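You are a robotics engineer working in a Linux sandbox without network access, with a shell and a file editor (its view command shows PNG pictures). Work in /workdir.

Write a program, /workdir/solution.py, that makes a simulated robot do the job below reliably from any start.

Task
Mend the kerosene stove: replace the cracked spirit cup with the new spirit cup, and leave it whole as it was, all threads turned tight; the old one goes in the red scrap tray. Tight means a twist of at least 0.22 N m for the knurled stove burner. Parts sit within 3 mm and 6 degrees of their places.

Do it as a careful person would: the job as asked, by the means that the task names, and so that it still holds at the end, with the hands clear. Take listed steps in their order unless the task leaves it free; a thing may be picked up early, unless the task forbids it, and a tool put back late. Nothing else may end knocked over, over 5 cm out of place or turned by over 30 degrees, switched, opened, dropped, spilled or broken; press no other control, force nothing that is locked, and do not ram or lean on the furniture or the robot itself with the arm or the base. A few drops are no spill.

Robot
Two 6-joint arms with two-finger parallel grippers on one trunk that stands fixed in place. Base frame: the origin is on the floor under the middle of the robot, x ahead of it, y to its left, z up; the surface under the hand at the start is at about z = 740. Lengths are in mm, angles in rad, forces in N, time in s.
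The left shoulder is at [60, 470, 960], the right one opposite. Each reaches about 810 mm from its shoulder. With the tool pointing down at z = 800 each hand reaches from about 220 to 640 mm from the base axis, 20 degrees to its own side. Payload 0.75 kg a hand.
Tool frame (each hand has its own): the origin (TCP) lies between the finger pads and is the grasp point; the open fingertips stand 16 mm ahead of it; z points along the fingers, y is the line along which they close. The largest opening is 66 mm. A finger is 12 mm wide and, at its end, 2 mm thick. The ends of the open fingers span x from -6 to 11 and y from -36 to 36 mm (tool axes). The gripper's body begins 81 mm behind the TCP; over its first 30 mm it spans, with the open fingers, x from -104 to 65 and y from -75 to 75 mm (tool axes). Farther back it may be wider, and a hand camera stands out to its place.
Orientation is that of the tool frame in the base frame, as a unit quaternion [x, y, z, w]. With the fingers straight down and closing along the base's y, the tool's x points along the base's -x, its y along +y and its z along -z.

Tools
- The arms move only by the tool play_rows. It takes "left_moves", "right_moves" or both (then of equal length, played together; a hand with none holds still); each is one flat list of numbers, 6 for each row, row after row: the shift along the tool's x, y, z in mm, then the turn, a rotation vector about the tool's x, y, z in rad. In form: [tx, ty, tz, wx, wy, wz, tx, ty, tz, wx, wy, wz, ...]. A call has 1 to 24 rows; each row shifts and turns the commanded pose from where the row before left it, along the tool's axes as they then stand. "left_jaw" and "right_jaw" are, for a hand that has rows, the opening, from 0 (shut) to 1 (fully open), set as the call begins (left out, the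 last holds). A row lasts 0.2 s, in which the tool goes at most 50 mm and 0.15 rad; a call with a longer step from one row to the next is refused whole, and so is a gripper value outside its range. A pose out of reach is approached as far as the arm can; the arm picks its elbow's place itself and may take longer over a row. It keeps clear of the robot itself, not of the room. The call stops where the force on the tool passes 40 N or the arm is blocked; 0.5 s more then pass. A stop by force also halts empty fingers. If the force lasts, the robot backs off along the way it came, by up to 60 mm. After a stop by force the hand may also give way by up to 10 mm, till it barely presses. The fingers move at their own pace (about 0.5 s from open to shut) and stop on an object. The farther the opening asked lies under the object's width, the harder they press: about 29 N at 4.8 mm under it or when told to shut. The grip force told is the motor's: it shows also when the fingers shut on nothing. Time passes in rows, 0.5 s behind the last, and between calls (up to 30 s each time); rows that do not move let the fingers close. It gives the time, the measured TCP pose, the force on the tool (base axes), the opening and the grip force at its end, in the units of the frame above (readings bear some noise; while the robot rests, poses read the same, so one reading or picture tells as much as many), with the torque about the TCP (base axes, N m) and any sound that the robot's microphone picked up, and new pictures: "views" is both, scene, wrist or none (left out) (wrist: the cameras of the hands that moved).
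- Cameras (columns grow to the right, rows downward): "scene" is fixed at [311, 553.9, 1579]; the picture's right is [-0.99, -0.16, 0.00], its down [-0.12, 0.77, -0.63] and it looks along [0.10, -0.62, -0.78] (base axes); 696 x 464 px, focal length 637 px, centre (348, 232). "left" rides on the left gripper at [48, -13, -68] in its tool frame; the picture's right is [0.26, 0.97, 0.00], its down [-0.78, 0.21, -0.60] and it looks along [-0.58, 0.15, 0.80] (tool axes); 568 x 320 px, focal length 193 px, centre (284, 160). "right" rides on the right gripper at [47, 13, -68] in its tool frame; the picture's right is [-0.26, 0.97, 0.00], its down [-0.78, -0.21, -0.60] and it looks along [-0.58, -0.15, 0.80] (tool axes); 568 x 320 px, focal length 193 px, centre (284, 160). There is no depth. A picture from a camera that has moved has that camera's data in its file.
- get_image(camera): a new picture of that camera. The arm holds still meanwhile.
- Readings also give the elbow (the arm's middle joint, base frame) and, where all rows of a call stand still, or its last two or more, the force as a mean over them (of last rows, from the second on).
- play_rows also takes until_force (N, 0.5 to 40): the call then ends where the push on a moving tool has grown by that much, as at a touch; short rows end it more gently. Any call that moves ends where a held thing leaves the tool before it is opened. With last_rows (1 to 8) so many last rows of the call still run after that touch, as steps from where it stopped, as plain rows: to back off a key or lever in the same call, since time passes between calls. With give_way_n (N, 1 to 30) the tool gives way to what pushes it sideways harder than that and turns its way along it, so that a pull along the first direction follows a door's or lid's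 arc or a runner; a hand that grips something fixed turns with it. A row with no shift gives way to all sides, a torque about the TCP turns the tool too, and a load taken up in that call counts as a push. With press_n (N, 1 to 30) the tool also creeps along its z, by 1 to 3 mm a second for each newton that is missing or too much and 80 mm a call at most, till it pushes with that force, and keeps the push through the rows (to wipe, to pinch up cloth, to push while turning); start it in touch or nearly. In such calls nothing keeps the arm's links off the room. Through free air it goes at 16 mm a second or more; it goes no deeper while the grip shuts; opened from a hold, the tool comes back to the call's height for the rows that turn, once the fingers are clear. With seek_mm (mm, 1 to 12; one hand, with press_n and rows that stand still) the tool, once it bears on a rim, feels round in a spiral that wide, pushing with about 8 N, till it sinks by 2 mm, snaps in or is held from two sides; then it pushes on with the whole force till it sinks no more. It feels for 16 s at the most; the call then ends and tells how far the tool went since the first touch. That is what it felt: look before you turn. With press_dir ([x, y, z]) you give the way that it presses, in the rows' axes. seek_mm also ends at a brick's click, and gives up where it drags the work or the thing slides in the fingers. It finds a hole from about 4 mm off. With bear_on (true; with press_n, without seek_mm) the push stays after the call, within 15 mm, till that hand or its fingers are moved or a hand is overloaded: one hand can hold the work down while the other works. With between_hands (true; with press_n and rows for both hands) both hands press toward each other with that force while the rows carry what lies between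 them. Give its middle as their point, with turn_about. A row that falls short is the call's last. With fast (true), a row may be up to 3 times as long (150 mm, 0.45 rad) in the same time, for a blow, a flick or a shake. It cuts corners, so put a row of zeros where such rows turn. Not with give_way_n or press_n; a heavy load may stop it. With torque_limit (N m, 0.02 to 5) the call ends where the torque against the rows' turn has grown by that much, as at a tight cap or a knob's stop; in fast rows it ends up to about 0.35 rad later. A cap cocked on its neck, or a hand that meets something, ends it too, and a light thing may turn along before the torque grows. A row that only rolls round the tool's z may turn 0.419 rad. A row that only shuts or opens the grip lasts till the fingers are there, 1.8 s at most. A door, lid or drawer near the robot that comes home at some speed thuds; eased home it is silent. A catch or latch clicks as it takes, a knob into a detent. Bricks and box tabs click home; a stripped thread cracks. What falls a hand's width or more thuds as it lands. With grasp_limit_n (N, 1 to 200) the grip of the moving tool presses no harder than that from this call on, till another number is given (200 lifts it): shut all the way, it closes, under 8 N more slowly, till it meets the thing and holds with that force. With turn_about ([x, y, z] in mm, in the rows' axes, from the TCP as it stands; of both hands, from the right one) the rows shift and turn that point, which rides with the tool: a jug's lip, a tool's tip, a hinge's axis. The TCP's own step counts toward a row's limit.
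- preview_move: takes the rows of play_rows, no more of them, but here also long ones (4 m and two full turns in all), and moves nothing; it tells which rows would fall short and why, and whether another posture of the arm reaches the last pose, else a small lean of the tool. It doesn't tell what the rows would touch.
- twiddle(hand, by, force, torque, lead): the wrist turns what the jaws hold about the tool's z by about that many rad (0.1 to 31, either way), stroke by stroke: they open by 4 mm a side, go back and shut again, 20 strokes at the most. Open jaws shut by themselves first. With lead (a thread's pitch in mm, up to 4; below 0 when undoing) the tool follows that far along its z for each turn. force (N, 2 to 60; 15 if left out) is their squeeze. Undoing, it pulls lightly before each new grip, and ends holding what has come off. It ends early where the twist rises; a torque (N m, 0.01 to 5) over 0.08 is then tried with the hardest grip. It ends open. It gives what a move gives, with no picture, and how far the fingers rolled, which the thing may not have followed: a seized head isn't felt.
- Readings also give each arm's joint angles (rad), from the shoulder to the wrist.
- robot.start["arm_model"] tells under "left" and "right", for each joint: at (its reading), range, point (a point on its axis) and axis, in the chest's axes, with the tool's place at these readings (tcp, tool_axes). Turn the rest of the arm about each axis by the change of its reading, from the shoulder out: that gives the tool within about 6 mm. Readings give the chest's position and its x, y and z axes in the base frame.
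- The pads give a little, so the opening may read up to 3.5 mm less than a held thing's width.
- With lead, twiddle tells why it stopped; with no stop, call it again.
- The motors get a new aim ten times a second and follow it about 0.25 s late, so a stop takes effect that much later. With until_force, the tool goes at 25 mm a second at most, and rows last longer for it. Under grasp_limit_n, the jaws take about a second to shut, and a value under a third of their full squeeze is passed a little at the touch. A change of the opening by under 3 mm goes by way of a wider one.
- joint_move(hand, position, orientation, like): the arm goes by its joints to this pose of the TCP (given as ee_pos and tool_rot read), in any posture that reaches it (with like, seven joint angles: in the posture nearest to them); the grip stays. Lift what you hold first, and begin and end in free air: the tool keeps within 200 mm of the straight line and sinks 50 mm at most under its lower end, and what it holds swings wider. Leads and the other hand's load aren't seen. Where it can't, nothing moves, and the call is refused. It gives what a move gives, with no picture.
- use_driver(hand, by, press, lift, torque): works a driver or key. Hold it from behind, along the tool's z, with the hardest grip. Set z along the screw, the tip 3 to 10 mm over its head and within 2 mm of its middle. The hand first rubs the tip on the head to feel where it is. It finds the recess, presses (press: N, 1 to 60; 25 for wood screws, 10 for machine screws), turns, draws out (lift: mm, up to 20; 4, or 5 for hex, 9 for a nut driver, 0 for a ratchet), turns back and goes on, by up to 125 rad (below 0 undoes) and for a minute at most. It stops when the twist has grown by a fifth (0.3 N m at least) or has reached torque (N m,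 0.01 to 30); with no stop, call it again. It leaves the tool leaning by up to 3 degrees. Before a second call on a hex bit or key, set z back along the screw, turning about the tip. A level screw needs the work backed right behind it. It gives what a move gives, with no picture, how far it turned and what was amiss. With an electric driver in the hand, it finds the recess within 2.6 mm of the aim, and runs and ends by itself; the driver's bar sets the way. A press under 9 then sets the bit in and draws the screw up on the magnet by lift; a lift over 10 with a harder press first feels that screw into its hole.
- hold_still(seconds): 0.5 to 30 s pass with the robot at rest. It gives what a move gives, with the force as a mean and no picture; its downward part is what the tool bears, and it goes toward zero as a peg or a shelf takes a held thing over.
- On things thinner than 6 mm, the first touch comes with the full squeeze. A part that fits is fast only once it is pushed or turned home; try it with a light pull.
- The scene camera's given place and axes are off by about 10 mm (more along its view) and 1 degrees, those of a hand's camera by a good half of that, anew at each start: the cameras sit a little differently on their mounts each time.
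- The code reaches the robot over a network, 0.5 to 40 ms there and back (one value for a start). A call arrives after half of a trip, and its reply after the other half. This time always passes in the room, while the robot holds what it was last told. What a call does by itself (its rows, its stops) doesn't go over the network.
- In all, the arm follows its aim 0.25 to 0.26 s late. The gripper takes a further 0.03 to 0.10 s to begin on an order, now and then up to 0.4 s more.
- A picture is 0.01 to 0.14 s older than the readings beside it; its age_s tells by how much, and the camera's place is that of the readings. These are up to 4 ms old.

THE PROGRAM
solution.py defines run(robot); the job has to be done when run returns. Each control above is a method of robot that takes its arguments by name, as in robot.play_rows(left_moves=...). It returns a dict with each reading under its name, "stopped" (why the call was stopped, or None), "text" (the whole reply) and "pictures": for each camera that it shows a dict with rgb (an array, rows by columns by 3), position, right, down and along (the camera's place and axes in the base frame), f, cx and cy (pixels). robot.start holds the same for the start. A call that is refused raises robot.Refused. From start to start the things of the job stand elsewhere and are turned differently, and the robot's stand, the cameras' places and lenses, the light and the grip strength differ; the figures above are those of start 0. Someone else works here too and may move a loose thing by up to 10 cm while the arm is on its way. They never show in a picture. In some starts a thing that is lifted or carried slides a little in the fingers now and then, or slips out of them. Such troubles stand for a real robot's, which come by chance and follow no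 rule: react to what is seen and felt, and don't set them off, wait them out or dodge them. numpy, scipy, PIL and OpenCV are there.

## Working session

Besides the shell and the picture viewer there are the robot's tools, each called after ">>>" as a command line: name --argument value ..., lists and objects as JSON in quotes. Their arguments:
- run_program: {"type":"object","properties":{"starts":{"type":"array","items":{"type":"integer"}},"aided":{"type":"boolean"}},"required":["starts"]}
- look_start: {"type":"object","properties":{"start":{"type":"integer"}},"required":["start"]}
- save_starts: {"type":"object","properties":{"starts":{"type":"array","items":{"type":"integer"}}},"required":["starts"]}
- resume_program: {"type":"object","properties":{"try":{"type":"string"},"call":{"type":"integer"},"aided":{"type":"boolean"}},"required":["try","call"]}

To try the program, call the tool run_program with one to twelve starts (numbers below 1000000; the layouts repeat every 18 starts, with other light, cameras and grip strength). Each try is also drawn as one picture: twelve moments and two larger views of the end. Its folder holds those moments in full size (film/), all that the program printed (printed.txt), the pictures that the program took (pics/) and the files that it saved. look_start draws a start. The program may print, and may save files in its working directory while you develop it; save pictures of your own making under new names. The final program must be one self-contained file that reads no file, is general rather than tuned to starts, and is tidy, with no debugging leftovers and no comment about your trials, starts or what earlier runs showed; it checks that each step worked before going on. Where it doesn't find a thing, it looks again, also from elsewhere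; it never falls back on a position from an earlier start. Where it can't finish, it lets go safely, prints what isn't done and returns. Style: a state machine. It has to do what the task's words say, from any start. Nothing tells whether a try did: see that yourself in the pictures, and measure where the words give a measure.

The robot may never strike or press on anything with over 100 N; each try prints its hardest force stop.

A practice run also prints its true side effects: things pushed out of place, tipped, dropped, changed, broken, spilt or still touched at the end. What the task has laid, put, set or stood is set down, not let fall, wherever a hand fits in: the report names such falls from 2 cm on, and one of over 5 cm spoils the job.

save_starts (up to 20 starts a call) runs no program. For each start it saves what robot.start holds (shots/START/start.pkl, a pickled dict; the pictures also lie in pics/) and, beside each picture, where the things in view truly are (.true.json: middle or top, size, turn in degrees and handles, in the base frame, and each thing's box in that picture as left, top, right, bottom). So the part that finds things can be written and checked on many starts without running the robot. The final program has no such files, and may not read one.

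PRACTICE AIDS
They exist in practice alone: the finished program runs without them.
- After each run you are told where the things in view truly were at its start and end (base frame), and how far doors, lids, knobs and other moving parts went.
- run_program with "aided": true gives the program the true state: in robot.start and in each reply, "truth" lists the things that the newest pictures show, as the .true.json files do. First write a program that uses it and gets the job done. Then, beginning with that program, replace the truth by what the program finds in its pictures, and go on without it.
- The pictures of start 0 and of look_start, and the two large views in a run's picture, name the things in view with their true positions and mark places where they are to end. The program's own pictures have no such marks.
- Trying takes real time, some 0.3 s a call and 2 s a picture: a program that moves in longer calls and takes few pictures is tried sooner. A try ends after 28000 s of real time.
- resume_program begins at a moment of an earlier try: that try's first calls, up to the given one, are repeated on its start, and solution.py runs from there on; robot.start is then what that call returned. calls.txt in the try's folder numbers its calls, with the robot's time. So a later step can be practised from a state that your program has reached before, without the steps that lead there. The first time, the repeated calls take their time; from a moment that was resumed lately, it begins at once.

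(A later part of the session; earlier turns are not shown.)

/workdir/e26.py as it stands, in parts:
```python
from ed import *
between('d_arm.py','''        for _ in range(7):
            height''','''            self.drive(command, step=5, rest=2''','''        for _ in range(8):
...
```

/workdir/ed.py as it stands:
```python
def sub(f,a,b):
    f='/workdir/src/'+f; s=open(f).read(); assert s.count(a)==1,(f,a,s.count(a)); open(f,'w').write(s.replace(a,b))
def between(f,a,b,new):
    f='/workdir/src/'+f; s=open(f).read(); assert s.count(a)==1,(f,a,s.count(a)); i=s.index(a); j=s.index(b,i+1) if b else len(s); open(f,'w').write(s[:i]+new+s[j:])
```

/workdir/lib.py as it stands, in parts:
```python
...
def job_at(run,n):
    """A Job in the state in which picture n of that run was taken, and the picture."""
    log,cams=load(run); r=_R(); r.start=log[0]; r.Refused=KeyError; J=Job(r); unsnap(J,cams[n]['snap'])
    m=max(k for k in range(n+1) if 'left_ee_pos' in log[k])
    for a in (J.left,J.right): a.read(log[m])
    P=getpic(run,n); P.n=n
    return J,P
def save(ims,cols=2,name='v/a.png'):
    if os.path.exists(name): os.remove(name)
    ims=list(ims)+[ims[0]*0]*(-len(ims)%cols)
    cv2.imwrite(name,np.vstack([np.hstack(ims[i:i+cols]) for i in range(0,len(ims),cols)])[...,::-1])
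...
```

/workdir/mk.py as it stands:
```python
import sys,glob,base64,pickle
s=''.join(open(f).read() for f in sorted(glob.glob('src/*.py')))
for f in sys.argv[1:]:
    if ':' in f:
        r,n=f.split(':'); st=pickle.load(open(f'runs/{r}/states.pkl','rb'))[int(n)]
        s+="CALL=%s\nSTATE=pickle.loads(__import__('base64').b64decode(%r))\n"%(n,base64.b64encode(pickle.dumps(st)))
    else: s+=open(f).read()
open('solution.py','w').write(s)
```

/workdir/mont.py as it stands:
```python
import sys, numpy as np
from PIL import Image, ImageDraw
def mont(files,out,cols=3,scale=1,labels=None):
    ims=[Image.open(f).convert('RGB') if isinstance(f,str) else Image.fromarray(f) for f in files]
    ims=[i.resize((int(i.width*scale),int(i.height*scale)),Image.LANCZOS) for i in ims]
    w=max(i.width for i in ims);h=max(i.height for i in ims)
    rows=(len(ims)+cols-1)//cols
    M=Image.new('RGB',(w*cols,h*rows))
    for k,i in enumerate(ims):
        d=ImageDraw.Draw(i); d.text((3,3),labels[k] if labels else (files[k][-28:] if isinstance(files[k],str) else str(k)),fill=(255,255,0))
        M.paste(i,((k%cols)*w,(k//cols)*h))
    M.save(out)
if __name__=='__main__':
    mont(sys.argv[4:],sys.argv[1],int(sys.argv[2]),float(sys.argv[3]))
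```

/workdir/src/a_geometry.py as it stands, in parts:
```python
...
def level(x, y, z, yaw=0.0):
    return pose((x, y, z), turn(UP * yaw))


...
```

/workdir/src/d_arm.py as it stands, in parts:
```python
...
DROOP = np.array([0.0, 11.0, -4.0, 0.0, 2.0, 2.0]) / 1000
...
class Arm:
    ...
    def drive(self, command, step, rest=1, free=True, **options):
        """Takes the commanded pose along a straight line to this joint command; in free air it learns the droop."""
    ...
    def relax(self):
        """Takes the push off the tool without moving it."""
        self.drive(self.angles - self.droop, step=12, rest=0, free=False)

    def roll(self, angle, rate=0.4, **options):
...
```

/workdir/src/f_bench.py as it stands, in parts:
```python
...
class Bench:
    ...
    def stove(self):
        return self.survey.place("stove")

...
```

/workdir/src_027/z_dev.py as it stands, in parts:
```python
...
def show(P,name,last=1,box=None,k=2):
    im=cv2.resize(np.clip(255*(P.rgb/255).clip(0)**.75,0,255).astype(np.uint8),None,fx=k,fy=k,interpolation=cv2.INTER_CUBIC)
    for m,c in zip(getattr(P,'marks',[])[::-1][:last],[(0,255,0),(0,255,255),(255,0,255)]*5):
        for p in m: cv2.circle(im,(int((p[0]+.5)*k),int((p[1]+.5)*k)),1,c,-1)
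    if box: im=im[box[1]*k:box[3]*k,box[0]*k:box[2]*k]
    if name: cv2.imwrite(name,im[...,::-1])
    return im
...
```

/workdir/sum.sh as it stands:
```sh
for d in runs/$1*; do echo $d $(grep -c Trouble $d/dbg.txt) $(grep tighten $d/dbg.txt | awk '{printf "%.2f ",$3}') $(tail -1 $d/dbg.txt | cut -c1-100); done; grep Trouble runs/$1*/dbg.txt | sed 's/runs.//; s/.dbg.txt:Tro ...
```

>>> run_program --starts '[303,301,305,306,311,300]'

```text
start 303: the program ran to its end; ended at 778 s after 512 calls; force stops 0; side effects: none; picture: runs/029_start303/film.png
truly, at the start (base frame, mm): new spirit cup middle [307.0, -100.0, 756.0], turned 3.0 degrees; steel wind collar middle [454.0, 130.0, 880.0], turned -90.0 degrees; perforated outer cap middle [454.0, 130.0, 886.0], turned -90.0 degrees; black pan grate middle [454.0, 130.0, 915.0], turned -90.0 degrees; knurled stove burner middle [454.0, 130.0, 859.0], turned -90.0 degrees; cracked spirit cup middle [454.0, 130.0, 840.0], turned -90.0 degrees; kero scrap top [456.0, -46.0, 753.0], turned 101.0 degrees; brass stove tank middle [459.0, 118.0, 833.0], turned -90.0 degrees; red scrap tray middle [456.0, -46.0, 763.0], turned 101.0 degrees; kerosene stove board middle [429.0, 130.0, 750.0], turned -90.0 degrees
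truly, at the end (base frame, mm): new spirit cup middle [453.0, 131.0, 840.0], turned 65.0 degrees; steel wind collar middle [453.0, 132.0, 880.0], turned -86.0 degrees; perforated outer cap middle [452.0, 132.0, 886.0], turned -89.0 degrees; black pan grate middle [453.0, 132.0, 915.0], turned -89.0 degrees; knurled stove burner middle [453.0, 132.0, 859.0], turned 153.0 degrees; cracked spirit cup middle [458.0, -45.0, 760.0], turned -87.0 degrees; kero scrap top [456.0, -46.0, 753.0], turned 101.0 degrees; teal pack towel middle [465.0, -612.0, 761.0], its own corners [[561.0, -531.0, 741.0], [536.0, -605.0, 741.0], [425.0, -714.0, 758.0], [482.0, -541.0, 747.0]], 22% lying open

start 301: the program ran to its end; ended at 691 s after 467 calls; force stops 0; side effects: none; picture: runs/029_start301/film.png
truly, at the start (base frame, mm): new spirit cup middle [331.0, 31.0, 756.0], turned -168.0 degrees; steel wind collar middle [404.0, 230.0, 880.0], turned -90.0 degrees; perforated outer cap middle [404.0, 230.0, 886.0], turned -90.0 degrees; black pan grate middle [404.0, 230.0, 915.0], turned -90.0 degrees; knurled stove burner middle [404.0, 230.0, 859.0], turned -90.0 degrees; cracked spirit cup middle [404.0, 230.0, 840.0], turned -90.0 degrees; kero scrap top [444.0, 40.0, 753.0], turned -90.0 degrees; red scrap tray middle [444.0, 40.0, 763.0], turned -90.0 degrees; brass stove tank middle [408.0, 218.0, 833.0], turned -90.0 degrees; kerosene stove board middle [379.0, 230.0, 750.0], turned -90.0 degrees; kerosene stove leaflet middle [656.0, 238.0, 873.0], turned -90.0 degrees
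truly, at the end (base frame, mm): new spirit cup middle [398.0, 234.0, 840.0], turned -169.0 degrees; steel wind collar middle [397.0, 234.0, 880.0], turned -89.0 degrees; perforated outer cap middle [398.0, 234.0, 886.0], turned -80.0 degrees; black pan grate middle [399.0, 234.0, 915.0], turned -90.0 degrees; knurled stove burner middle [398.0, 234.0, 859.0], turned 135.0 degrees; cracked spirit cup middle [443.0, 39.0, 760.0], turned -59.0 degrees; kero scrap top [444.0, 39.0, 753.0], turned -90.0 degrees; teal pack towel middle [415.0, -512.0, 761.0], its own corners [[511.0, -431.0, 741.0], [486.0, -505.0, 741.0], [375.0, -614.0, 758.0], [432.0, -441.0, 747.0]], 22% lying open; brass stove tank middle [403.0, 222.0, 833.0], turned -90.0 degrees; kerosene stove board middle [379.0, 230.0, 750.0], turned -90.0 degrees

start 305: the program ran to its end; ended at 745 s after 490 calls; force stops 0; side effects: none; picture: runs/029_start305/film.png
truly, at the start (base frame, mm): new spirit cup middle [333.0, 118.0, 756.0], turned 62.0 degrees; steel wind collar middle [454.0, 130.0, 880.0], turned -90.0 degrees; perforated outer cap middle [454.0, 130.0, 886.0], turned -90.0 degrees; black pan grate middle [454.0, 130.0, 915.0], turned -90.0 degrees; knurled stove burner middle [454.0, 130.0, 859.0], turned -90.0 degrees; cracked spirit cup middle [454.0, 130.0, 840.0], turned -90.0 degrees; kero scrap top [443.0, -46.0, 753.0], turned -109.0 degrees; red scrap tray middle [443.0, -46.0, 763.0], turned -109.0 degrees; brass stove tank middle [459.0, 118.0, 833.0], turned -90.0 degrees; kerosene stove board middle [429.0, 130.0, 750.0], turned -90.0 degrees
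truly, at the end (base frame, mm): new spirit cup middle [450.0, 134.0, 840.0], turned 171.0 degrees; steel wind collar middle [451.0, 134.0, 880.0], turned -85.0 degrees; perforated outer cap middle [451.0, 134.0, 886.0], turned -86.0 degrees; black pan grate middle [451.0, 134.0, 915.0], turned -89.0 degrees; knurled stove burner middle [451.0, 134.0, 859.0], turned 152.0 degrees; cracked spirit cup middle [444.0, -44.0, 760.0], turned -44.0 degrees; kero scrap top [444.0, -44.0, 753.0], turned -109.0 degrees; teal pack towel middle [465.0, -612.0, 761.0], its own corners [[561.0, -531.0, 741.0], [536.0, -605.0, 741.0], [425.0, -714.0, 758.0], [482.0, -541.0, 747.0]], 22% lying open

start 306: the program ran to its end; ended at 883 s after 577 calls; force stops 0; side effects: none; picture: runs/029_start306/film.png
truly, at the start (base frame, mm): new spirit cup middle [343.0, -71.0, 756.0], turned -125.0 degrees; steel wind collar middle [404.0, 130.0, 880.0], turned -90.0 degrees; perforated outer cap middle [404.0, 130.0, 886.0], turned -90.0 degrees; black pan grate middle [404.0, 130.0, 915.0], turned -90.0 degrees; knurled stove burner middle [404.0, 130.0, 859.0], turned -90.0 degrees; cracked spirit cup middle [404.0, 130.0, 840.0], turned -90.0 degrees; kero scrap top [444.0, -60.0, 753.0], turned -90.0 degrees; red scrap tray middle [444.0, -60.0, 763.0], turned -90.0 degrees; brass stove tank middle [408.0, 118.0, 833.0], turned -90.0 degrees; kerosene stove board middle [379.0, 130.0, 750.0], turned -90.0 degrees
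truly, at the end (base frame, mm): new spirit cup middle [409.0, 146.0, 840.0], turned -85.0 degrees; steel wind collar middle [409.0, 146.0, 880.0], turned -83.0 degrees; perforated outer cap middle [408.0, 146.0, 886.0], turned -86.0 degrees; black pan grate middle [408.0, 146.0, 915.0], turned -89.0 degrees; knurled stove burner middle [409.0, 146.0, 859.0], turned 147.0 degrees; cracked spirit cup middle [441.0, -60.0, 760.0], turned -64.0 degrees; kero scrap top [444.0, -61.0, 753.0], turned -90.0 degrees; teal pack towel middle [415.0, -612.0, 761.0], its own corners [[511.0, -531.0, 741.0], [486.0, -605.0, 741.0], [375.0, -714.0, 758.0], [432.0, -541.0, 747.0]], 22% lying open; brass stove tank middle [413.0, 134.0, 833.0], turned -89.0 degrees

start 311: the program ran to its end; ended at 693 s after 464 calls; force stops 0; side effects: none; picture: runs/029_start311/film.png
truly, at the start (base frame, mm): new spirit cup middle [283.0, 4.0, 756.0], turned -109.0 degrees; steel wind collar middle [404.0, 230.0, 880.0], turned -90.0 degrees; perforated outer cap middle [404.0, 230.0, 886.0], turned -90.0 degrees; black pan grate middle [404.0, 230.0, 915.0], turned -90.0 degrees; knurled stove burner middle [404.0, 230.0, 859.0], turned -90.0 degrees; cracked spirit cup middle [404.0, 230.0, 840.0], turned -90.0 degrees; kero scrap top [408.0, 64.0, 753.0], turned 7.0 degrees; red scrap tray middle [408.0, 64.0, 763.0], turned 7.0 degrees; brass stove tank middle [409.0, 218.0, 833.0], turned -90.0 degrees; kerosene stove board middle [379.0, 230.0, 750.0], turned -90.0 degrees
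truly, at the end (base frame, mm): new spirit cup middle [399.0, 235.0, 840.0], turned -110.0 degrees; steel wind collar middle [399.0, 235.0, 880.0], turned -90.0 degrees; perforated outer cap middle [399.0, 236.0, 886.0], turned -90.0 degrees; black pan grate middle [398.0, 237.0, 915.0], turned -91.0 degrees; knurled stove burner middle [398.0, 236.0, 859.0], turned -22.0 degrees; cracked spirit cup middle [407.0, 63.0, 760.0], turned -120.0 degrees; kero scrap top [409.0, 65.0, 753.0], turned 6.0 degrees; brass stove tank middle [403.0, 224.0, 833.0], turned -90.0 degrees; teal pack towel middle [415.0, -512.0, 761.0], its own corners [[511.0, -431.0, 741.0], [486.0, -505.0, 741.0], [375.0, -614.0, 758.0], [432.0, -441.0, 747.0]], 22% lying open; kerosene stove board middle [379.0, 230.0, 750.0], turned -90.0 degrees

start 300: the program ran to its end; ended at 789 s after 533 calls; force stops 0; side effects: none; picture: runs/029_start300/film.png
truly, at the start (base frame, mm): new spirit cup middle [288.0, -96.0, 756.0], turned 47.0 degrees; steel wind collar middle [404.0, 30.0, 880.0], turned -90.0 degrees; perforated outer cap middle [404.0, 30.0, 886.0], turned -90.0 degrees; black pan grate middle [404.0, 30.0, 915.0], turned -90.0 degrees; knurled stove burner middle [404.0, 30.0, 859.0], turned -90.0 degrees; cracked spirit cup middle [404.0, 30.0, 840.0], turned -90.0 degrees; kero scrap top [444.0, -160.0, 753.0], turned -90.0 degrees; brass stove tank middle [409.0, 18.0, 833.0], turned -90.0 degrees; red scrap tray middle [444.0, -160.0, 763.0], turned -90.0 degrees; kerosene stove board middle [379.0, 30.0, 750.0], turned -90.0 degrees; kerosene stove leaflet middle [685.0, 2.0, 873.0], turned -94.0 degrees
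truly, at the end (base frame, mm): new spirit cup middle [402.0, 33.0, 840.0], turned 106.0 degrees; steel wind collar middle [402.0, 33.0, 880.0], turned -87.0 degrees; perforated outer cap middle [402.0, 33.0, 886.0], turned -88.0 degrees; black pan grate middle [402.0, 33.0, 915.0], turned -90.0 degrees; cracked spirit cup middle [441.0, -159.0, 760.0], turned -59.0 degrees; kero scrap top [444.0, -160.0, 753.0], turned -90.0 degrees; red scrap tray middle [444.0, -160.0, 763.0], turned -90.0 degrees
```

```bash
cd /workdir; sh sum.sh 029; for r in 305 306 311 303; do echo == $r; grep -B7 -A3 -E "Trouble" runs/029_start$r/dbg.txt | cut -c1-170; done
```

```text
runs/029_start300 1 0.34 The stove is mended and the cracked cup lies in the tray.
runs/029_start301 1 0.37 The stove is mended and the cracked cup lies in the tray.
runs/029_start303 0 0.27 0.36 The stove is mended and the cracked cup lies in the tray.
runs/029_start305 1 0.28 The stove is mended and the cracked cup lies in the tray.
runs/029_start306 2 0.38 The stove is mended and the cracked cup lies in the tray.
runs/029_start311 0 0.32 The stove is mended and the cracked cup lies in the tray.
029_start300 pick_up: something keeps the right hand from its place
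029_start301 take_off: something keeps the left hand from its place
029_start305 fit: stopped in row 9 (left hand): the held thing left the tool; the commanded pose is now the measured one
029_start306 take_off: the cracked cup has slipped
029_start306 fit: stopped in row 7 (left hand): the held thing left the tool; the commanded pose is now the measured one
== 305
    settle 402 [ 0.9  0.5  0.4 -0.1  0.1  0.3]
    settle 404 [ 0.5  0.2  0.5  0.  -0.1 -0. ]
    close 405 34.6 32.7
    lift 406 34.6 [-0.9 -0.5 -5. ]
406 627s deliver outer cap
406 627s fit outer cap
   STOP 407 stopped in row 9 (left hand): the held thing left the tool; the commanded pose is now the measured one
Trouble in fit: stopped in row 9 (left hand): the held thing left the tool; the commanded pose is now the measured one
407 630s recover outer cap
410 634s locate outer cap
    find 413 outer cap 25 q 0.83 [487.  296.7 749. ] lean 0.7 yaw 14.6
== 306
179 276s choose burner
179 276s take_off cracked cup
    learn 183 left True [128 150  32  32] [403.98 119.34  -1.01] cam [-0.  -0.1 -0.1  0.   0.  -0. ]
    find 183 cracked cup 10 q 0.67 [404.2 119.3 833. ] lean 0.8 yaw -1.3
    settle 184 [-0.8 -0.4 -0.5  0.   0.1  0.2]
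    settle 189 [ 0.5  0.1  0.7  0.  -0.4  0. ]
    close 190 48.4 33.2
Trouble in take_off: the cracked cup has slipped
191 293s recover cracked cup
194 297s locate cracked cup
    learn 198 left True [127 149  31  31] [410.33 134.72   0.64] cam [ 0.  -0.   0.2 -0.  -0.  -0. ]
--
    settle 411 [-0.4  1.2  0.1  0.1 -0.2  0.1]
    settle 417 [ 0.2  0.3 -0.6  0.2  0.1 -0. ]
    close 418 56.2 32.8
    lift 419 56.2 [-1.5  0.2 -4.5]
419 664s deliver wind collar
419 664s fit wind collar
   STOP 420 stopped in row 7 (left hand): the held thing left the tool; the commanded pose is now the measured one
Trouble in fit: stopped in row 7 (left hand): the held thing left the tool; the commanded pose is now the measured one
420 666s recover wind collar
423 670s locate wind collar
    find 426 wind collar 25 q 0.79 [275.5 407.5 748.9] lean 1.8 yaw -1.2
== 311
== 303
```

```bash
cd /workdir && cat t13.py; python3 t13.py 029_start306 183 198; sed -n '/take_off cracked cup/,+32p' runs/029_start306/dbg.txt | head -50 | cut -c1-150; for r in 300 301; do echo == $r; grep -B6 -A8 -E "Trouble" runs/029_start$r/dbg.txt | cut -c1-170; done; grep -B8 tighten runs/029_start305/dbg.txt | cut -c1-170
```

```text
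from lib import *
import sys
log,_=load(sys.argv[1]); s=sys.argv[4] if len(sys.argv)>4 else 'left'
for n in range(int(sys.argv[2]),int(sys.argv[3])):
    d=log[n]
    if d['call']=='get_image': print(n,'pic',[(k.split()[-1],v['centre'],v['yaw'],v.get('tilt')) for k,v in truth(d).items() if any(q in k for q in (sys.argv[5:] or ['tank','burner']))]); continue
    m=np.array(d['args'][s+'_moves']).reshape(-1,6)
    print(n,d['time_s'],len(m),m.sum(0).round(2),d[s+'_ee_pos'],d.get(s+'_mean force',d[s+'_ft_force']),d[s+'_torque'][2],d[s+'_joint angles'][6],d[s+'_gripper_width'])
183 pic []
184 284.0 4 [ 0.94 -3.66 25.    0.   -0.   -0.01] [411.1, 134.7, 865.8] [1.0, -0.6, 2.0] -0.05 0.258 56.7
185 285.5 5 [-0.04 -2.23 16.71  0.    0.    0.  ] [410.5, 135.2, 848.5] [1.1, -0.7, 2.4] -0.02 0.262 56.7
186 286.4 2 [-0.17 -0.8  -0.    0.   -0.   -0.  ] [410.3, 135.3, 847.3] [-0.2, 2.2, 2.5] -0.03 0.264 56.7
187 287.4 2 [-0.28 -0.72 -0.    0.   -0.    0.01] [409.9, 133.9, 846.8] [0.6, -1.0, 2.6] 0.05 0.257 56.7
188 288.3 2 [-1.61  0.3  -2.96 -0.   -0.    0.  ] [409.0, 134.8, 846.7] [-2.0, 2.1, -0.1] -0.02 0.257 56.7
189 289.2 2 [-1.05  0.17 -1.87 -0.   -0.    0.  ] [409.6, 134.1, 848.2] [-4.7, 6.1, 0.7] 0.01 0.257 56.7
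190 290.3 2 [0. 0. 0. 0. 0. 0.] [410.4, 134.4, 848.5] [-2.97, 3.11, 0.7] -0.03 0.258 48.4
191 292.8 10 [ -1.32   4.37 -34.65   0.    -0.02  -0.01] [407.7, 131.8, 871.9] [0.9, -1.2, 0.2] -0.07 0.262 1.6
192 293.5 1 [ 2.51 -0.06  6.83 -0.    0.02 -0.  ] [407.9, 131.7, 872.1] [2.3, -4.5, -0.1] -0.02 0.262 1.6
193 294.8 2 [0. 0. 0. 0. 0. 0.] [408.8, 133.9, 872.5] [1.64, -2.43, -1.22] -0.01 0.262 57.1
194 296.7 7 [ -1.15   5.89 -43.88   0.    -0.01  -0.01] [411.3, 137.1, 909.9] [0.0, -1.2, -3.4] -0.08 0.262 57.1
195 297.4 1 [ 0.13  1.   -6.57 -0.   -0.   -0.  ] [411.3, 137.1, 917.5] [-0.5, -1.1, -4.9] 0.0 0.262 57.1
196 298.6 1 [ 3.1  -3.53  5.21 -0.   -0.    0.01] [412.2, 137.5, 916.8] [6.0, -4.6, 0.2] 0.05 0.264 66.0
197 299.7 3 [ 0.74 -6.24 36.23 -0.    0.02  0.01] [410.6, 137.2, 890.9] [-2.6, 3.6, 2.4] -0.04 0.264 65.8
179 276s take_off cracked cup
    learn 183 left True [128 150  32  32] [403.98 119.34  -1.01] cam [-0.  -0.1 -0.1  0.   0.  -0. ]
    find 183 cracked cup 10 q 0.67 [404.2 119.3 833. ] lean 0.8 yaw -1.3
    settle 184 [-0.8 -0.4 -0.5  0.   0.1  0.2]
    settle 189 [ 0.5  0.1  0.7  0.  -0.4  0. ]
    close 190 48.4 33.2
Trouble in take_off: the cracked cup has slipped
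191 293s recover cracked cup
194 297s locate cracked cup
    learn 198 left True [127 149  31  31] [410.33 134.72   0.64] cam [ 0.  -0.   0.2 -0.  -0.  -0. ]
    learn 202 left True [126 152  31  32] [410.1  134.53   0.4 ] cam [ 0.1  0.1 -0.1  0.   0.  -0. ]
    find 202 cracked cup 10 q 0.64 [410.4 133.6 833.4] lean 0.2 yaw -1.6
    find 205 cracked cup 119 q 0.69 [410.8 133.  833.2] lean 5.7 yaw 0.4
209 316s choose cracked cup
209 316s take_off cracked cup
    learn 212 left True [133 152  31  31] [410.03 134.55   0.37] cam [ 0.  -0.  -0.1  0.   0.  -0. ]
    find 212 cracked cup 10 q 0.71 [410.4 133.7 833.1] lean 0.7 yaw 0.4
    settle 213 [-0.2 -0.2 -1.4  0.1 -0.1 -0. ]
    settle 218 [ 0.   0.2 -0.6 -0.  -0.   0.1]
    close 219 48.2 33.4
    lift 220 48.2 [ 0.1  0.  -4. ]
220 363s deliver cracked cup
220 363s scrap cracked cup
220 363s put_aside cracked cup
    find 224 cracked cup 29 q 0.83 [ 3.2  0.2 19.1] lean 179.0 yaw -29.9
    sink 226 8.0 [-1.4  4.1  6.7]
    touch 226 -0.0 [-0.7 -1.9  0.  -0.2 -0.  -0. ] [-1.4  4.1  6.7]
    find 230 cracked cup 25 q 0.76 [263.8  65.6 748.9] lean 0.4 yaw -45.1
    find 230 cracked cup 10 q 0.68 [263.6  65.8 748.8] lean 2.3 yaw -0.1
230 376s choose cracked cup
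230 376s pick_up cracked cup
    learn 235 right True [52 52 65 77] [410.04 134.57   0.37] cam [-0. -0. -0.  0. -0. -0.]
    find 238 cracked cup 25 q 0.73 [261.4  62.1 749. ] lean 1.2 yaw -45.1
== 300
190 299s choose cracked cup
190 299s pick_up cracked cup
    learn 195 right True [ 53  54  70 105] [396.65  25.93  -0.49] cam [-0. -0. -0.  0. -0. -0.]
    find 198 cracked cup 25 q 0.72 [256.8  27.6 749.1] lean 2.2 yaw -60.0
    find 198 cracked cup 13 q 0.72 [256.6  27.5 749.1] lean 0.6 yaw -0.0
    settle 199 [-0.5  0.6  0.4  0.  -0.3 -0. ]
Trouble in pick_up: something keeps the right hand from its place
210 332s recover cracked cup
213 335s locate cracked cup
    find 216 cracked cup 25 q 0.85 [254.8  26.4 749. ] lean 0.6 yaw -60.0
    find 219 cracked cup 25 q 0.82 [255.4  27.  749. ] lean 0.3 yaw -60.0
219 343s choose cracked cup
219 343s pick_up cracked cup
    find 222 cracked cup 25 q 0.75 [255.4  27.2 749.1] lean 0.6 yaw -60.0
    find 222 cracked cup 13 q 0.67 [255.4  27.7 749.3] lean 3.3 yaw -0.1
== 301
    find 58 outer cap 25 q 0.93 [436.9 385.2 749. ] lean 0.5 yaw 14.8
58 98s choose outer cap
58 98s take_off inner cap
    learn 61 left True [149 190  38  38] [403.8  224.57  -0.59] cam [-0.1 -0.  -0.1  0.   0.  -0. ]
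    find 61 inner cap 5 q 0.96 [404.4 224.6 875.4] lean 1.0 yaw -0.7
    settle 62 [-0.4  1.   0.8 -0.2  0.3  0.2]
Trouble in take_off: something keeps the left hand from its place
73 115s recover inner cap
76 118s locate inner cap
    learn 79 left True [156 197  39  39] [403.75 224.59  -0.61] cam [-0.1 -0.1 -0.2  0.  -0.  -0. ]
    find 79 inner cap 5 q 0.95 [404.2 224.3 875.2] lean 0.7 yaw -0.7
79 120s choose inner cap
79 120s take_off inner cap
    learn 81 left True [147 193  39  39] [403.73 224.51  -0.62] cam [-0.  -0.  -0.1 -0.   0.   0. ]
    find 81 inner cap 5 q 0.95 [404.2 224.3 875.4] lean 0.6 yaw -0.7
    close 292 36.8 33.3
    settle 302 [-0.2 -0.1 -0.   0.2  0.1 -0.2]
    close 303 36.8 33.2
    settle 309 [-0.5 -0.3 -1.6 -0.  -0.2 -0. ]
    close 310 36.8 33.5
    settle 316 [ 0.  -0.1  1.1  0.  -0.1 -0.2]
    close 317 36.8 32.2
   STOP 319 stopped in row 17 (left hand): the torque grew by the amount asked; the commanded pose is now the measured one
    tighten 333 0.28375 [ 0.   -0.72 17.44] [0.11 0.11 0.08 0.05 0.07 0.11 0.08 0.08]
```

```bash
cd /workdir && python3 t13.py 029_start305 317 338; echo; python3 t13.py 029_start301 62 75; echo; python3 t13.py 029_start300 199 212 right; ls runs/029_start306/pics | grep png | sed -n 25,40p | tr '\n' ' '; python3 - <<'EOF'
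from lib import *
ims=[]
for n in (183,198,202,205):
    J,P=job_at('029_start306',n); P.marks=[]; ims.append(show(P,None,k=1))
save(ims)
EOF
```

```text
317 504.7 2 [0. 0. 0. 0. 0. 0.] [450.8, 131.4, 872.1] [4.16, -4.07, 1.12] 0.0 2.927 36.8
318 506.2 5 [-9.47  2.35 23.91 -0.01 -0.05  0.  ] [450.9, 131.4, 871.9] [4.74, -4.45, 14.3] 0.01 2.927 36.8
319 511.6 24 [0.   0.   0.   0.   0.   1.95] [449.4, 131.4, 871.7] [0.0, -0.2, 1.1] -0.27 1.527 36.8
320 513.1 5 [ 0.62 11.56 29.14 -0.07  0.    0.  ] [449.5, 131.4, 871.4] [1.47, -0.8, 19.76] -0.12 1.536 36.8
321 514.2 3 [0.   0.   0.   0.   0.   0.02] [449.5, 131.4, 871.4] [2.0, -2.62, 21.1] 0.22 1.531 36.8
322 515.4 3 [0.   0.   0.   0.   0.   0.02] [449.5, 131.4, 871.4] [2.21, -2.38, 21.28] 0.23 1.511 36.8
323 516.5 3 [0.   0.   0.   0.   0.   0.02] [449.5, 131.5, 871.4] [1.77, -2.36, 20.8] 0.32 1.487 36.8
324 517.6 3 [0.   0.   0.   0.   0.   0.02] [449.5, 131.5, 871.4] [2.11, -2.26, 20.87] 0.33 1.466 36.8
325 518.7 3 [0.   0.   0.   0.   0.   0.02] [449.5, 131.5, 871.4] [2.06, -2.51, 20.84] 0.34 1.445 36.8
326 519.8 3 [0.   0.   0.   0.   0.   0.02] [449.4, 131.5, 871.3] [2.26, -2.65, 20.2] 0.37 1.424 36.8
327 520.9 3 [0.   0.   0.   0.   0.   0.02] [449.3, 131.6, 871.1] [2.06, -2.16, 19.44] 0.41 1.4 36.8
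328 522.0 3 [0.   0.   0.   0.   0.   0.02] [449.3, 131.6, 870.8] [1.85, -2.05, 19.92] 0.31 1.379 36.8
329 523.2 3 [0.   0.   0.   0.   0.   0.02] [449.3, 131.6, 870.6] [1.94, -2.37, 18.95] 0.31 1.358 36.8
330 524.3 3 [0.   0.   0.   0.   0.   0.02] [449.3, 131.5, 870.1] [2.17, -2.31, 18.29] 0.26 1.325 36.8
331 525.4 3 [0.   0.   0.   0.   0.   0.02] [449.2, 131.5, 869.8] [0.82, -1.57, 18.5] 0.24 1.304 36.8
332 526.5 3 [0.   0.   0.   0.   0.   0.02] [449.2, 131.6, 869.6] [0.02, -0.64, 17.57] 0.31 1.279 36.5
333 527.6 3 [0.   0.   0.   0.   0.   0.02] [449.1, 131.7, 869.4] [0.0, -0.72, 17.44] 0.35 1.258 36.5
334 528.7 3 [ -3.49  -9.97 -31.56   0.07  -0.02  -0.03] [449.1, 132.0, 869.7] [6.5, -5.1, -0.9] -0.23 1.264 36.5
335 529.8 2 [0. 0. 0. 0. 0. 0.] [449.0, 131.8, 869.7] [3.54, -2.74, -0.54] -0.07 1.271 46.7
336 532.4 10 [ -1.98  -2.42 -65.84   0.02  -0.01  -0.02] [447.5, 133.4, 926.8] [0.7, 0.3, -4.3] -0.09 1.279 46.7
337 534.9 10 [-1.21 -2.35  9.33 -0.02  0.01  1.07] [452.5, 132.3, 932.7] [-7.0, 5.6, -0.7] 0.08 0.227 65.6

62 103.9 4 [ 5.65  2.89 29.11  0.01  0.02  0.  ] [407.8, 229.5, 915.8] [0.4, 0.5, 1.9] 0.02 0.065 32.5
63 105.5 5 [ 0.62  0.05 19.06  0.01  0.   -0.  ] [407.9, 230.6, 894.9] [0.8, -0.5, 2.5] 0.02 0.058 32.5
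64 106.4 2 [ 0.33 -0.36 -0.    0.    0.   -0.  ] [407.4, 230.2, 894.7] [0.3, -1.5, 2.0] 0.01 0.058 32.5
65 107.3 2 [ 0.19  0.01 -0.   -0.    0.    0.  ] [407.1, 230.4, 894.6] [-0.2, 0.1, 2.8] 0.0 0.058 32.5
66 108.2 2 [-1.86 -0.02 -3.18  0.   -0.   -0.  ] [405.9, 231.9, 894.3] [-4.5, 1.9, 0.2] 0.08 0.058 32.5
67 109.1 2 [-2.   -0.95 -5.56 -0.   -0.02  0.01] [405.8, 232.0, 894.4] [-1.6, 1.5, -1.0] 0.07 0.054 32.5
68 110.0 2 [-1.56 -0.31 -2.96 -0.   -0.01 -0.  ] [408.6, 231.3, 894.9] [1.3, 0.4, -1.9] -0.06 0.059 32.5
69 111.0 2 [ 0.57 -1.2  -1.44  0.01  0.   -0.  ] [406.7, 231.2, 894.9] [-0.7, 1.4, -3.3] 0.0 0.059 32.5
70 111.9 2 [-0.71 -0.33 -0.    0.   -0.   -0.  ] [407.9, 229.1, 896.8] [3.9, -2.2, -2.1] -0.02 0.059 32.5
71 112.8 2 [ 0.95  0.65 -0.   -0.    0.    0.  ] [407.4, 229.5, 897.0] [2.9, -2.3, -2.8] 0.01 0.059 32.5
72 113.7 2 [ 0.43  0.43 -0.   -0.    0.    0.  ] [407.5, 229.5, 897.2] [3.5, -2.5, -1.8] 0.08 0.059 32.5
73 114.7 2 [ 0.46  0.4  -0.   -0.    0.    0.  ] [406.3, 232.5, 897.6] [0.6, 0.7, -2.2] -0.06 0.059 32.5
74 115.4 1 [ 1.75  1.53  3.6  -0.    0.01 -0.  ] [407.5, 231.7, 897.7] [1.8, -0.8, -0.6] 0.02 0.059 32.5

199 320.8 4 [ 1.32 -6.3  30.75  0.    0.    0.  ] [267.0, 28.8, 783.3] [-0.5, 1.9, 1.8] 0.12 2.717 57.0
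200 322.4 5 [ 0.33  0.28 16.62 -0.01 -0.   -0.  ] [267.3, 28.0, 765.6] [1.6, 1.0, 5.6] 0.06 2.724 57.0
201 323.3 2 [ 0.95 -0.52 -0.01 -0.    0.   -0.  ] [267.3, 28.0, 765.6] [-0.7, -4.2, 5.5] 0.05 2.724 57.0
202 324.2 2 [ 1.02 -0.81 -0.    0.    0.01 -0.01] [267.3, 28.0, 765.6] [2.9, 2.3, 8.4] -0.03 2.724 57.0
203 325.1 2 [ 0.89 -0.49 -0.    0.    0.   -0.  ] [267.3, 28.1, 765.6] [2.0, 2.2, 7.1] 0.04 2.724 57.1
204 326.1 2 [ 0.79 -0.51 -0.    0.    0.   -0.  ] [267.4, 28.4, 765.6] [3.1, 2.2, 9.8] 0.08 2.71 57.1
205 327.0 2 [ 1.86  0.27 -2.19 -0.    0.    0.01] [267.4, 29.0, 765.5] [-3.5, -11.4, 5.1] 0.15 2.712 57.0
206 327.9 2 [ 0.37 -0.83 -0.    0.    0.    0.  ] [267.3, 29.4, 765.5] [-2.6, -6.9, 6.0] 0.05 2.723 56.9
207 328.9 2 [-0.09 -0.52 -0.    0.   -0.   -0.01] [267.3, 29.6, 765.6] [-2.7, -10.2, 5.6] -0.14 2.723 57.1
208 329.8 2 [-0.25 -0.32  0.01 -0.01 -0.   -0.01] [267.1, 30.0, 765.5] [0.5, -3.3, 3.9] -0.11 2.723 57.0
209 330.7 2 [ 0.94 -0.21 -4.8   0.    0.   -0.  ] [265.9, 29.5, 765.8] [-0.8, -4.1, 1.3] -0.1 2.714 57.1
210 331.7 2 [-0.57  0.68 -1.51 -0.01  0.    0.01] [263.5, 31.6, 765.6] [3.3, 5.1, 0.1] 0.07 2.714 57.0
211 332.4 1 [ 0.22 -0.12  3.54  0.   -0.   -0.  ] [263.7, 32.8, 765.6] [1.5, 3.9, 1.3] 0.09 2.716 57.0
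139_left.png 186_left.png 188_left.png 206_left.png 213_left.png 217_left.png 233_left.png 237_left.png 241_left.png 243_left.png 245_left.png 249_left.png 262_left.png 268_left.png 274_right.png 277_right.png 
```

View /workdir/v/a.png

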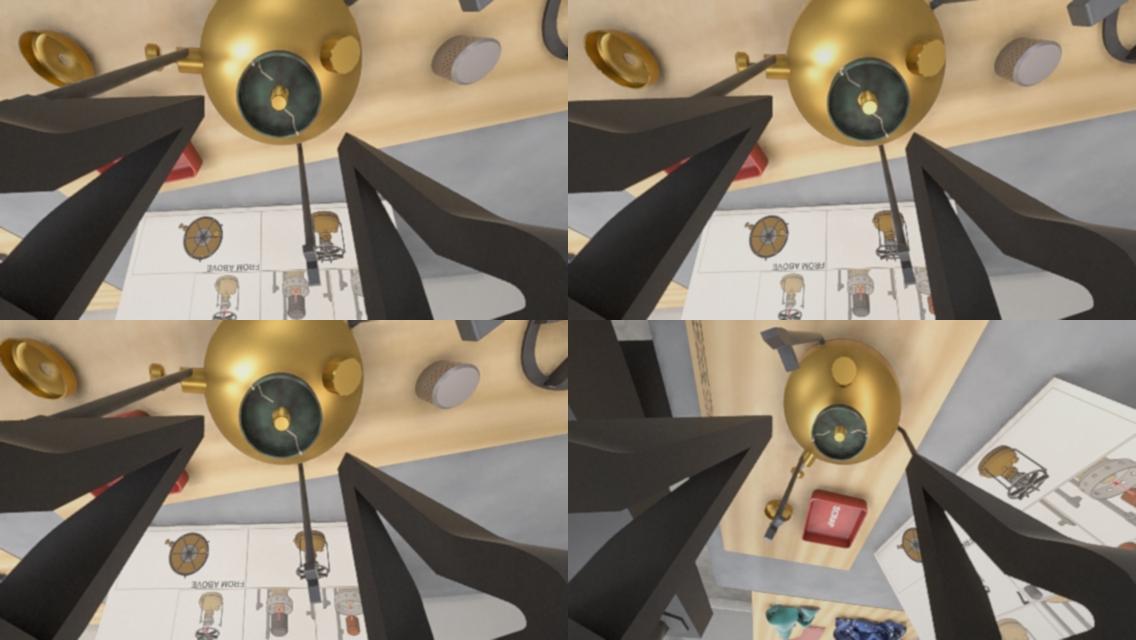

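```bash
cd /workdir && cat > e.py <<'EOF'
from ed import *
sub('d_arm.py','''        """Takes the push off the tool without moving it."""
        self.drive(self.angles - self.droop, step=12, rest=0, free=False)
''','''        """Takes the push off the tool without moving it; the twist stays, so that nothing is turned back."""
        self.drive(np.r_[(self.angles - self.droop)[:5], self.command[5]], step=12, rest=0, free=False)
''')
EOF
python3 e.py; tail -3 runs/028_start303/calls.txt; grep -E "^[0-9]+ .*cracked" runs/029_start303/dbg.txt; grep "find.*cracked" runs/029_start303/dbg.txt | head -3
```

```text
431 722.4 s get_image
432 727.1 s play_rows
433 730.9 s play_rows
164 267s take_off cracked cup
172 281s deliver cracked cup
172 281s scrap cracked cup
172 281s put_aside cracked cup
182 296s choose cracked cup
182 296s pick_up cracked cup
190 316s pick_up cracked cup
203 332s deliver cracked cup
203 332s scrap cracked cup
214 346s choose cracked cup
510 772s withdraw cracked cup
    find 168 cracked cup 10 q 0.66 [455.3 130.8 832.2] lean 1.2 yaw 0.2
    find 176 cracked cup 29 q 0.79 [ 2.5  0.3 17.2] lean 178.3 yaw -30.1
    find 182 cracked cup 25 q 0.79 [319.3  48.5 749. ] lean 0.8 yaw -45.0
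```

```bash
cd /workdir && cat > h303.py <<'EOF'
_uns=unsnap
def unsnap(J,s):
    _uns(J,s)
    for a in (J.left,J.right): a.droop=DROOP.copy(); a.command=a.angles-DROOP
    J.part=J.bench.old_cup; J.part.fallen=True; J.part.frame=J.bench.stove@level(80,40,0)
    return J.locate
EOF
python3 mk.py 029_start303:182 h303.py
```

```text
(no output)
```

>>> resume_program --try "028_start303" --call 433 --aided true

```text
start 303: the program ran to its end; ended at 1259 s after 348 calls; force stops 0; side effects: none; picture: runs/030_start303/film.png
truly, at the start (base frame, mm): new spirit cup middle [307.0, -100.0, 756.0], turned 3.0 degrees; steel wind collar middle [454.0, 130.0, 880.0], turned -90.0 degrees; perforated outer cap middle [454.0, 130.0, 886.0], turned -90.0 degrees; black pan grate middle [454.0, 130.0, 915.0], turned -90.0 degrees; knurled stove burner middle [454.0, 130.0, 859.0], turned -90.0 degrees; cracked spirit cup middle [454.0, 130.0, 840.0], turned -90.0 degrees; kero scrap top [456.0, -46.0, 753.0], turned 101.0 degrees; brass stove tank middle [459.0, 118.0, 833.0], turned -90.0 degrees; red scrap tray middle [456.0, -46.0, 763.0], turned 101.0 degrees; kerosene stove board middle [429.0, 130.0, 750.0], turned -90.0 degrees
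truly, at the end (base frame, mm): new spirit cup middle [450.0, 134.0, 840.0], turned -19.0 degrees; steel wind collar middle [451.0, 133.0, 880.0], turned -90.0 degrees; perforated outer cap middle [451.0, 134.0, 886.0], turned -85.0 degrees; black pan grate middle [451.0, 133.0, 915.0], turned -90.0 degrees; knurled stove burner middle [451.0, 134.0, 859.0], turned 156.0 degrees; cracked spirit cup middle [458.0, -44.0, 760.0], turned -68.0 degrees; kero scrap top [456.0, -46.0, 753.0], turned 101.0 degrees; teal pack towel middle [465.0, -612.0, 761.0], its own corners [[561.0, -531.0, 741.0], [536.0, -605.0, 741.0], [425.0, -714.0, 758.0], [482.0, -541.0, 747.0]], 22% lying open
```

```bash
cd /workdir && head -50 runs/030_start303/dbg.txt | cut -c1-150; sh sum.sh 030; n=$(grep draw_out runs/030_start303/dbg.txt | head -1 | cut -d' ' -f1); python3 t13.py 030_start303 $n $((n+18)) left tank cracked
```

```text
182 731s locate cracked cup
    find 185 cracked cup 25 q 0.95 [532.9 178.3 749. ] lean 0.2 yaw 0.2
    find 188 cracked cup 20 q 0.85 [532.8 178.2 749.8] lean 0.7 yaw 0.1
195 751s choose cracked cup
195 751s pick_up cracked cup
195 751s draw_out cracked cup
    settle 198 [-0.3 -0.1 -0.3  0.2 -0.  -0.2]
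    sink 202 4.5 [-2.6  1.8  9.5]
    find 207 cracked cup 25 q 0.84 [565.5 197.4 749. ] lean 0.7 yaw 0.1
    find 210 cracked cup 20 q 0.86 [565.4 197.7 749.3] lean 2.8 yaw -0.0
216 793s pick_up cracked cup
    find 219 cracked cup 25 q 0.67 [565.1 197.8 749. ] lean 0.1 yaw -0.0
    settle 221 [-0.8  0.4  0.   0.1  0.2 -0.1]
    settle 222 [-0.3  0.1 -0.1 -0.1  0.2 -0. ]
    close 223 48.5 32.3
    lift 224 48.5 [ 4.9 -1.6 -3. ]
224 806s deliver cracked cup
224 806s scrap cracked cup
224 806s put_aside cracked cup
    find 229 cracked cup 29 q 0.75 [-0.4  0.2 18.3] lean 159.8 yaw -0.7
    sink 232 7.9 [-0.8  1.8 10.1]
    touch 232 -0.1 [-0.9  1.   0.1  0.2  0.2 -0.2] [-0.8  1.8 10.1]
    find 236 cracked cup 25 q 0.66 [316.1  48.1 749. ] lean 0.1 yaw -179.8
236 827s choose cracked cup
236 827s pick_up cracked cup
    learn 241 right True [68 69 51 65] [454.66 131.44   0.26] cam [ 0. -0.  0.  0.  0.  0.]
    find 244 cracked cup 25 q 0.78 [317.2  46.3 749.3] lean 0.7 yaw -179.9
    settle 246 [-0.3 -0.6 -2.5 -0.1 -0.  -0.2]
    settle 248 [-0.   0.4  1.6  0.  -0.2 -0. ]
    close 249 48.5 32.2
    lift 250 48.5 [ 2.6  6.7 -3.5]
250 854s deliver cracked cup
250 854s scrap cracked cup
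    find 254 cracked cup 29 q 0.75 [ 3.2 -0.3 16.5] lean 178.9 yaw 120.0
    find 254 scrap tray 25 q 0.95 [460.6 -45.2 749.2] lean 1.4 yaw 101.0
    find 254 scrap tray 76 q 0.91 [460.5 -44.5 748.3] lean 2.3 yaw -79.0
    sink 258 8.3 [-8.4 -7.7 10.6]
    touch 258 0.3 [-0.3 -1.5 -0.3  0.2 -0.1  0. ] [-8.4 -7.7 10.6]
    find 262 cracked cup 25 q 0.75 [461.2 -43.9 753.1] lean 0.5 yaw -104.9
    find 262 cracked cup 10 q 0.50 [463.3 -44.1 749. ] lean 0.5 yaw -0.1
262 870s choose cracked cup
262 870s pick_up new cup
    find 267 new cup 25 q 0.03 [309.6 -99.6 749. ] lean 0.0 yaw 0.0
    find 267 new cup 10 q 0.66 [346.8 -51.4 748.9] lean 0.5 yaw -0.1
267 885s pick_up new cup
    find 270 new cup 25 q 0.07 [356.6 -37.5 749. ] lean 0.1 yaw -0.1
    find 270 new cup 9 q 0.52 [363.7 -24.1 749.1] lean 0.4 yaw 0.0
    find 273 new cup 25 q 0.16 [356.8 -37.4 749. ] lean 0.0 yaw -0.1
    find 273 new cup 11 q 0.84 [365.2 -24.2 749. ] lean 0.7 yaw -0.0
    find 276 new cup 25 q 0.88 [365.6 -24.3 749. ] lean 0.9 yaw -0.0
runs/030_start303 0 0.30 The stove is mended and the cracked cup lies in the tray.
195 pic [('cup', [532.0, 177.0, 756.0], 37.0, 0), ('tank', [457.0, 119.0, 833.0], -90.0, 0)]
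196 756.5 8 [-29.83 -19.63 -17.85   0.22   0.47  -0.77] [533.1, 190.4, 934.5] [7.9, -3.5, -1.1] -0.08 2.704 0.0
197 758.6 8 [-73.17  -1.2  132.33   0.    -0.02   0.  ] [537.4, 191.1, 796.4] [0.7, 0.7, 2.5] -0.09 2.546 0.0
198 760.0 4 [-7.32  1.12 12.71 -0.   -0.    0.  ] [535.8, 190.8, 781.5] [0.8, -0.2, 2.7] -0.02 2.51 0.0
199 761.3 4 [-4.57  0.57  4.42 -0.   -0.01 -0.  ] [534.2, 192.1, 776.1] [1.1, 0.17, 2.28] -0.1 2.506 0.0
200 762.6 4 [-4.57  0.57  4.42 -0.   -0.01 -0.  ] [531.7, 194.1, 769.5] [-0.66, 0.3, 2.45] -0.07 2.515 0.0
201 763.9 4 [-4.57  0.57  4.42 -0.   -0.01 -0.  ] [531.8, 193.0, 768.3] [-2.61, 1.73, 5.84] 0.07 2.505 0.0
202 765.2 4 [-4.57  0.57  4.42 -0.   -0.01 -0.  ] [532.1, 192.3, 767.6] [-2.57, 1.75, 9.47] 0.01 2.519 0.0
203 768.6 14 [ 21.96 -44.34  -3.15   0.02   0.03   0.  ] [566.4, 210.7, 768.4] [-6.5, 1.3, 3.5] 0.12 2.454 0.0
204 770.9 9 [ 29.87   2.55 -48.     0.     0.02   0.  ] [565.8, 212.3, 808.3] [0.3, -0.9, -3.5] 0.02 2.531 0.0
205 773.5 10 [  88.63    4.29 -169.24   -0.01    0.      0.  ] [564.9, 212.9, 997.8] [0.8, 0.4, -3.2] -0.02 2.704 0.0
206 778.2 21 [31.04 36.67  7.61 -0.39 -0.14  2.37] [510.4, 190.9, 999.9] [-9.4, 5.0, -2.4] 0.04 0.538 65.8
207 pic [('cup', [565.0, 196.0, 756.0], 36.0, 0), ('tank', [457.0, 119.0, 833.0], -90.0, 0)]
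208 781.6 13 [ 1.53 53.25 -1.25 -0.    0.    1.56] [546.6, 230.6, 1000.5] [-11.3, 4.4, -2.8] 0.11 -1.127 65.8
209 783.7 8 [ -5.16  15.15 149.99   0.01   0.01  -0.  ] [563.1, 223.6, 854.3] [0.8, 0.4, 1.2] 0.04 -1.133 65.8
210 pic [('cup', [565.0, 196.0, 756.0], 36.0, 0), ('tank', [457.0, 119.0, 833.0], -90.0, 0)]
211 785.2 4 [ -3.77   2.07 -76.    -0.03  -0.01   0.  ] [563.1, 223.2, 912.0] [0.7, 0.4, -4.3] -0.03 -1.133 65.8
212 788.5 14 [ -2.38 -36.73  -9.45   0.    -0.    -1.58] [537.8, 194.1, 925.0] [11.1, -5.4, 0.5] -0.05 0.504 65.8
```

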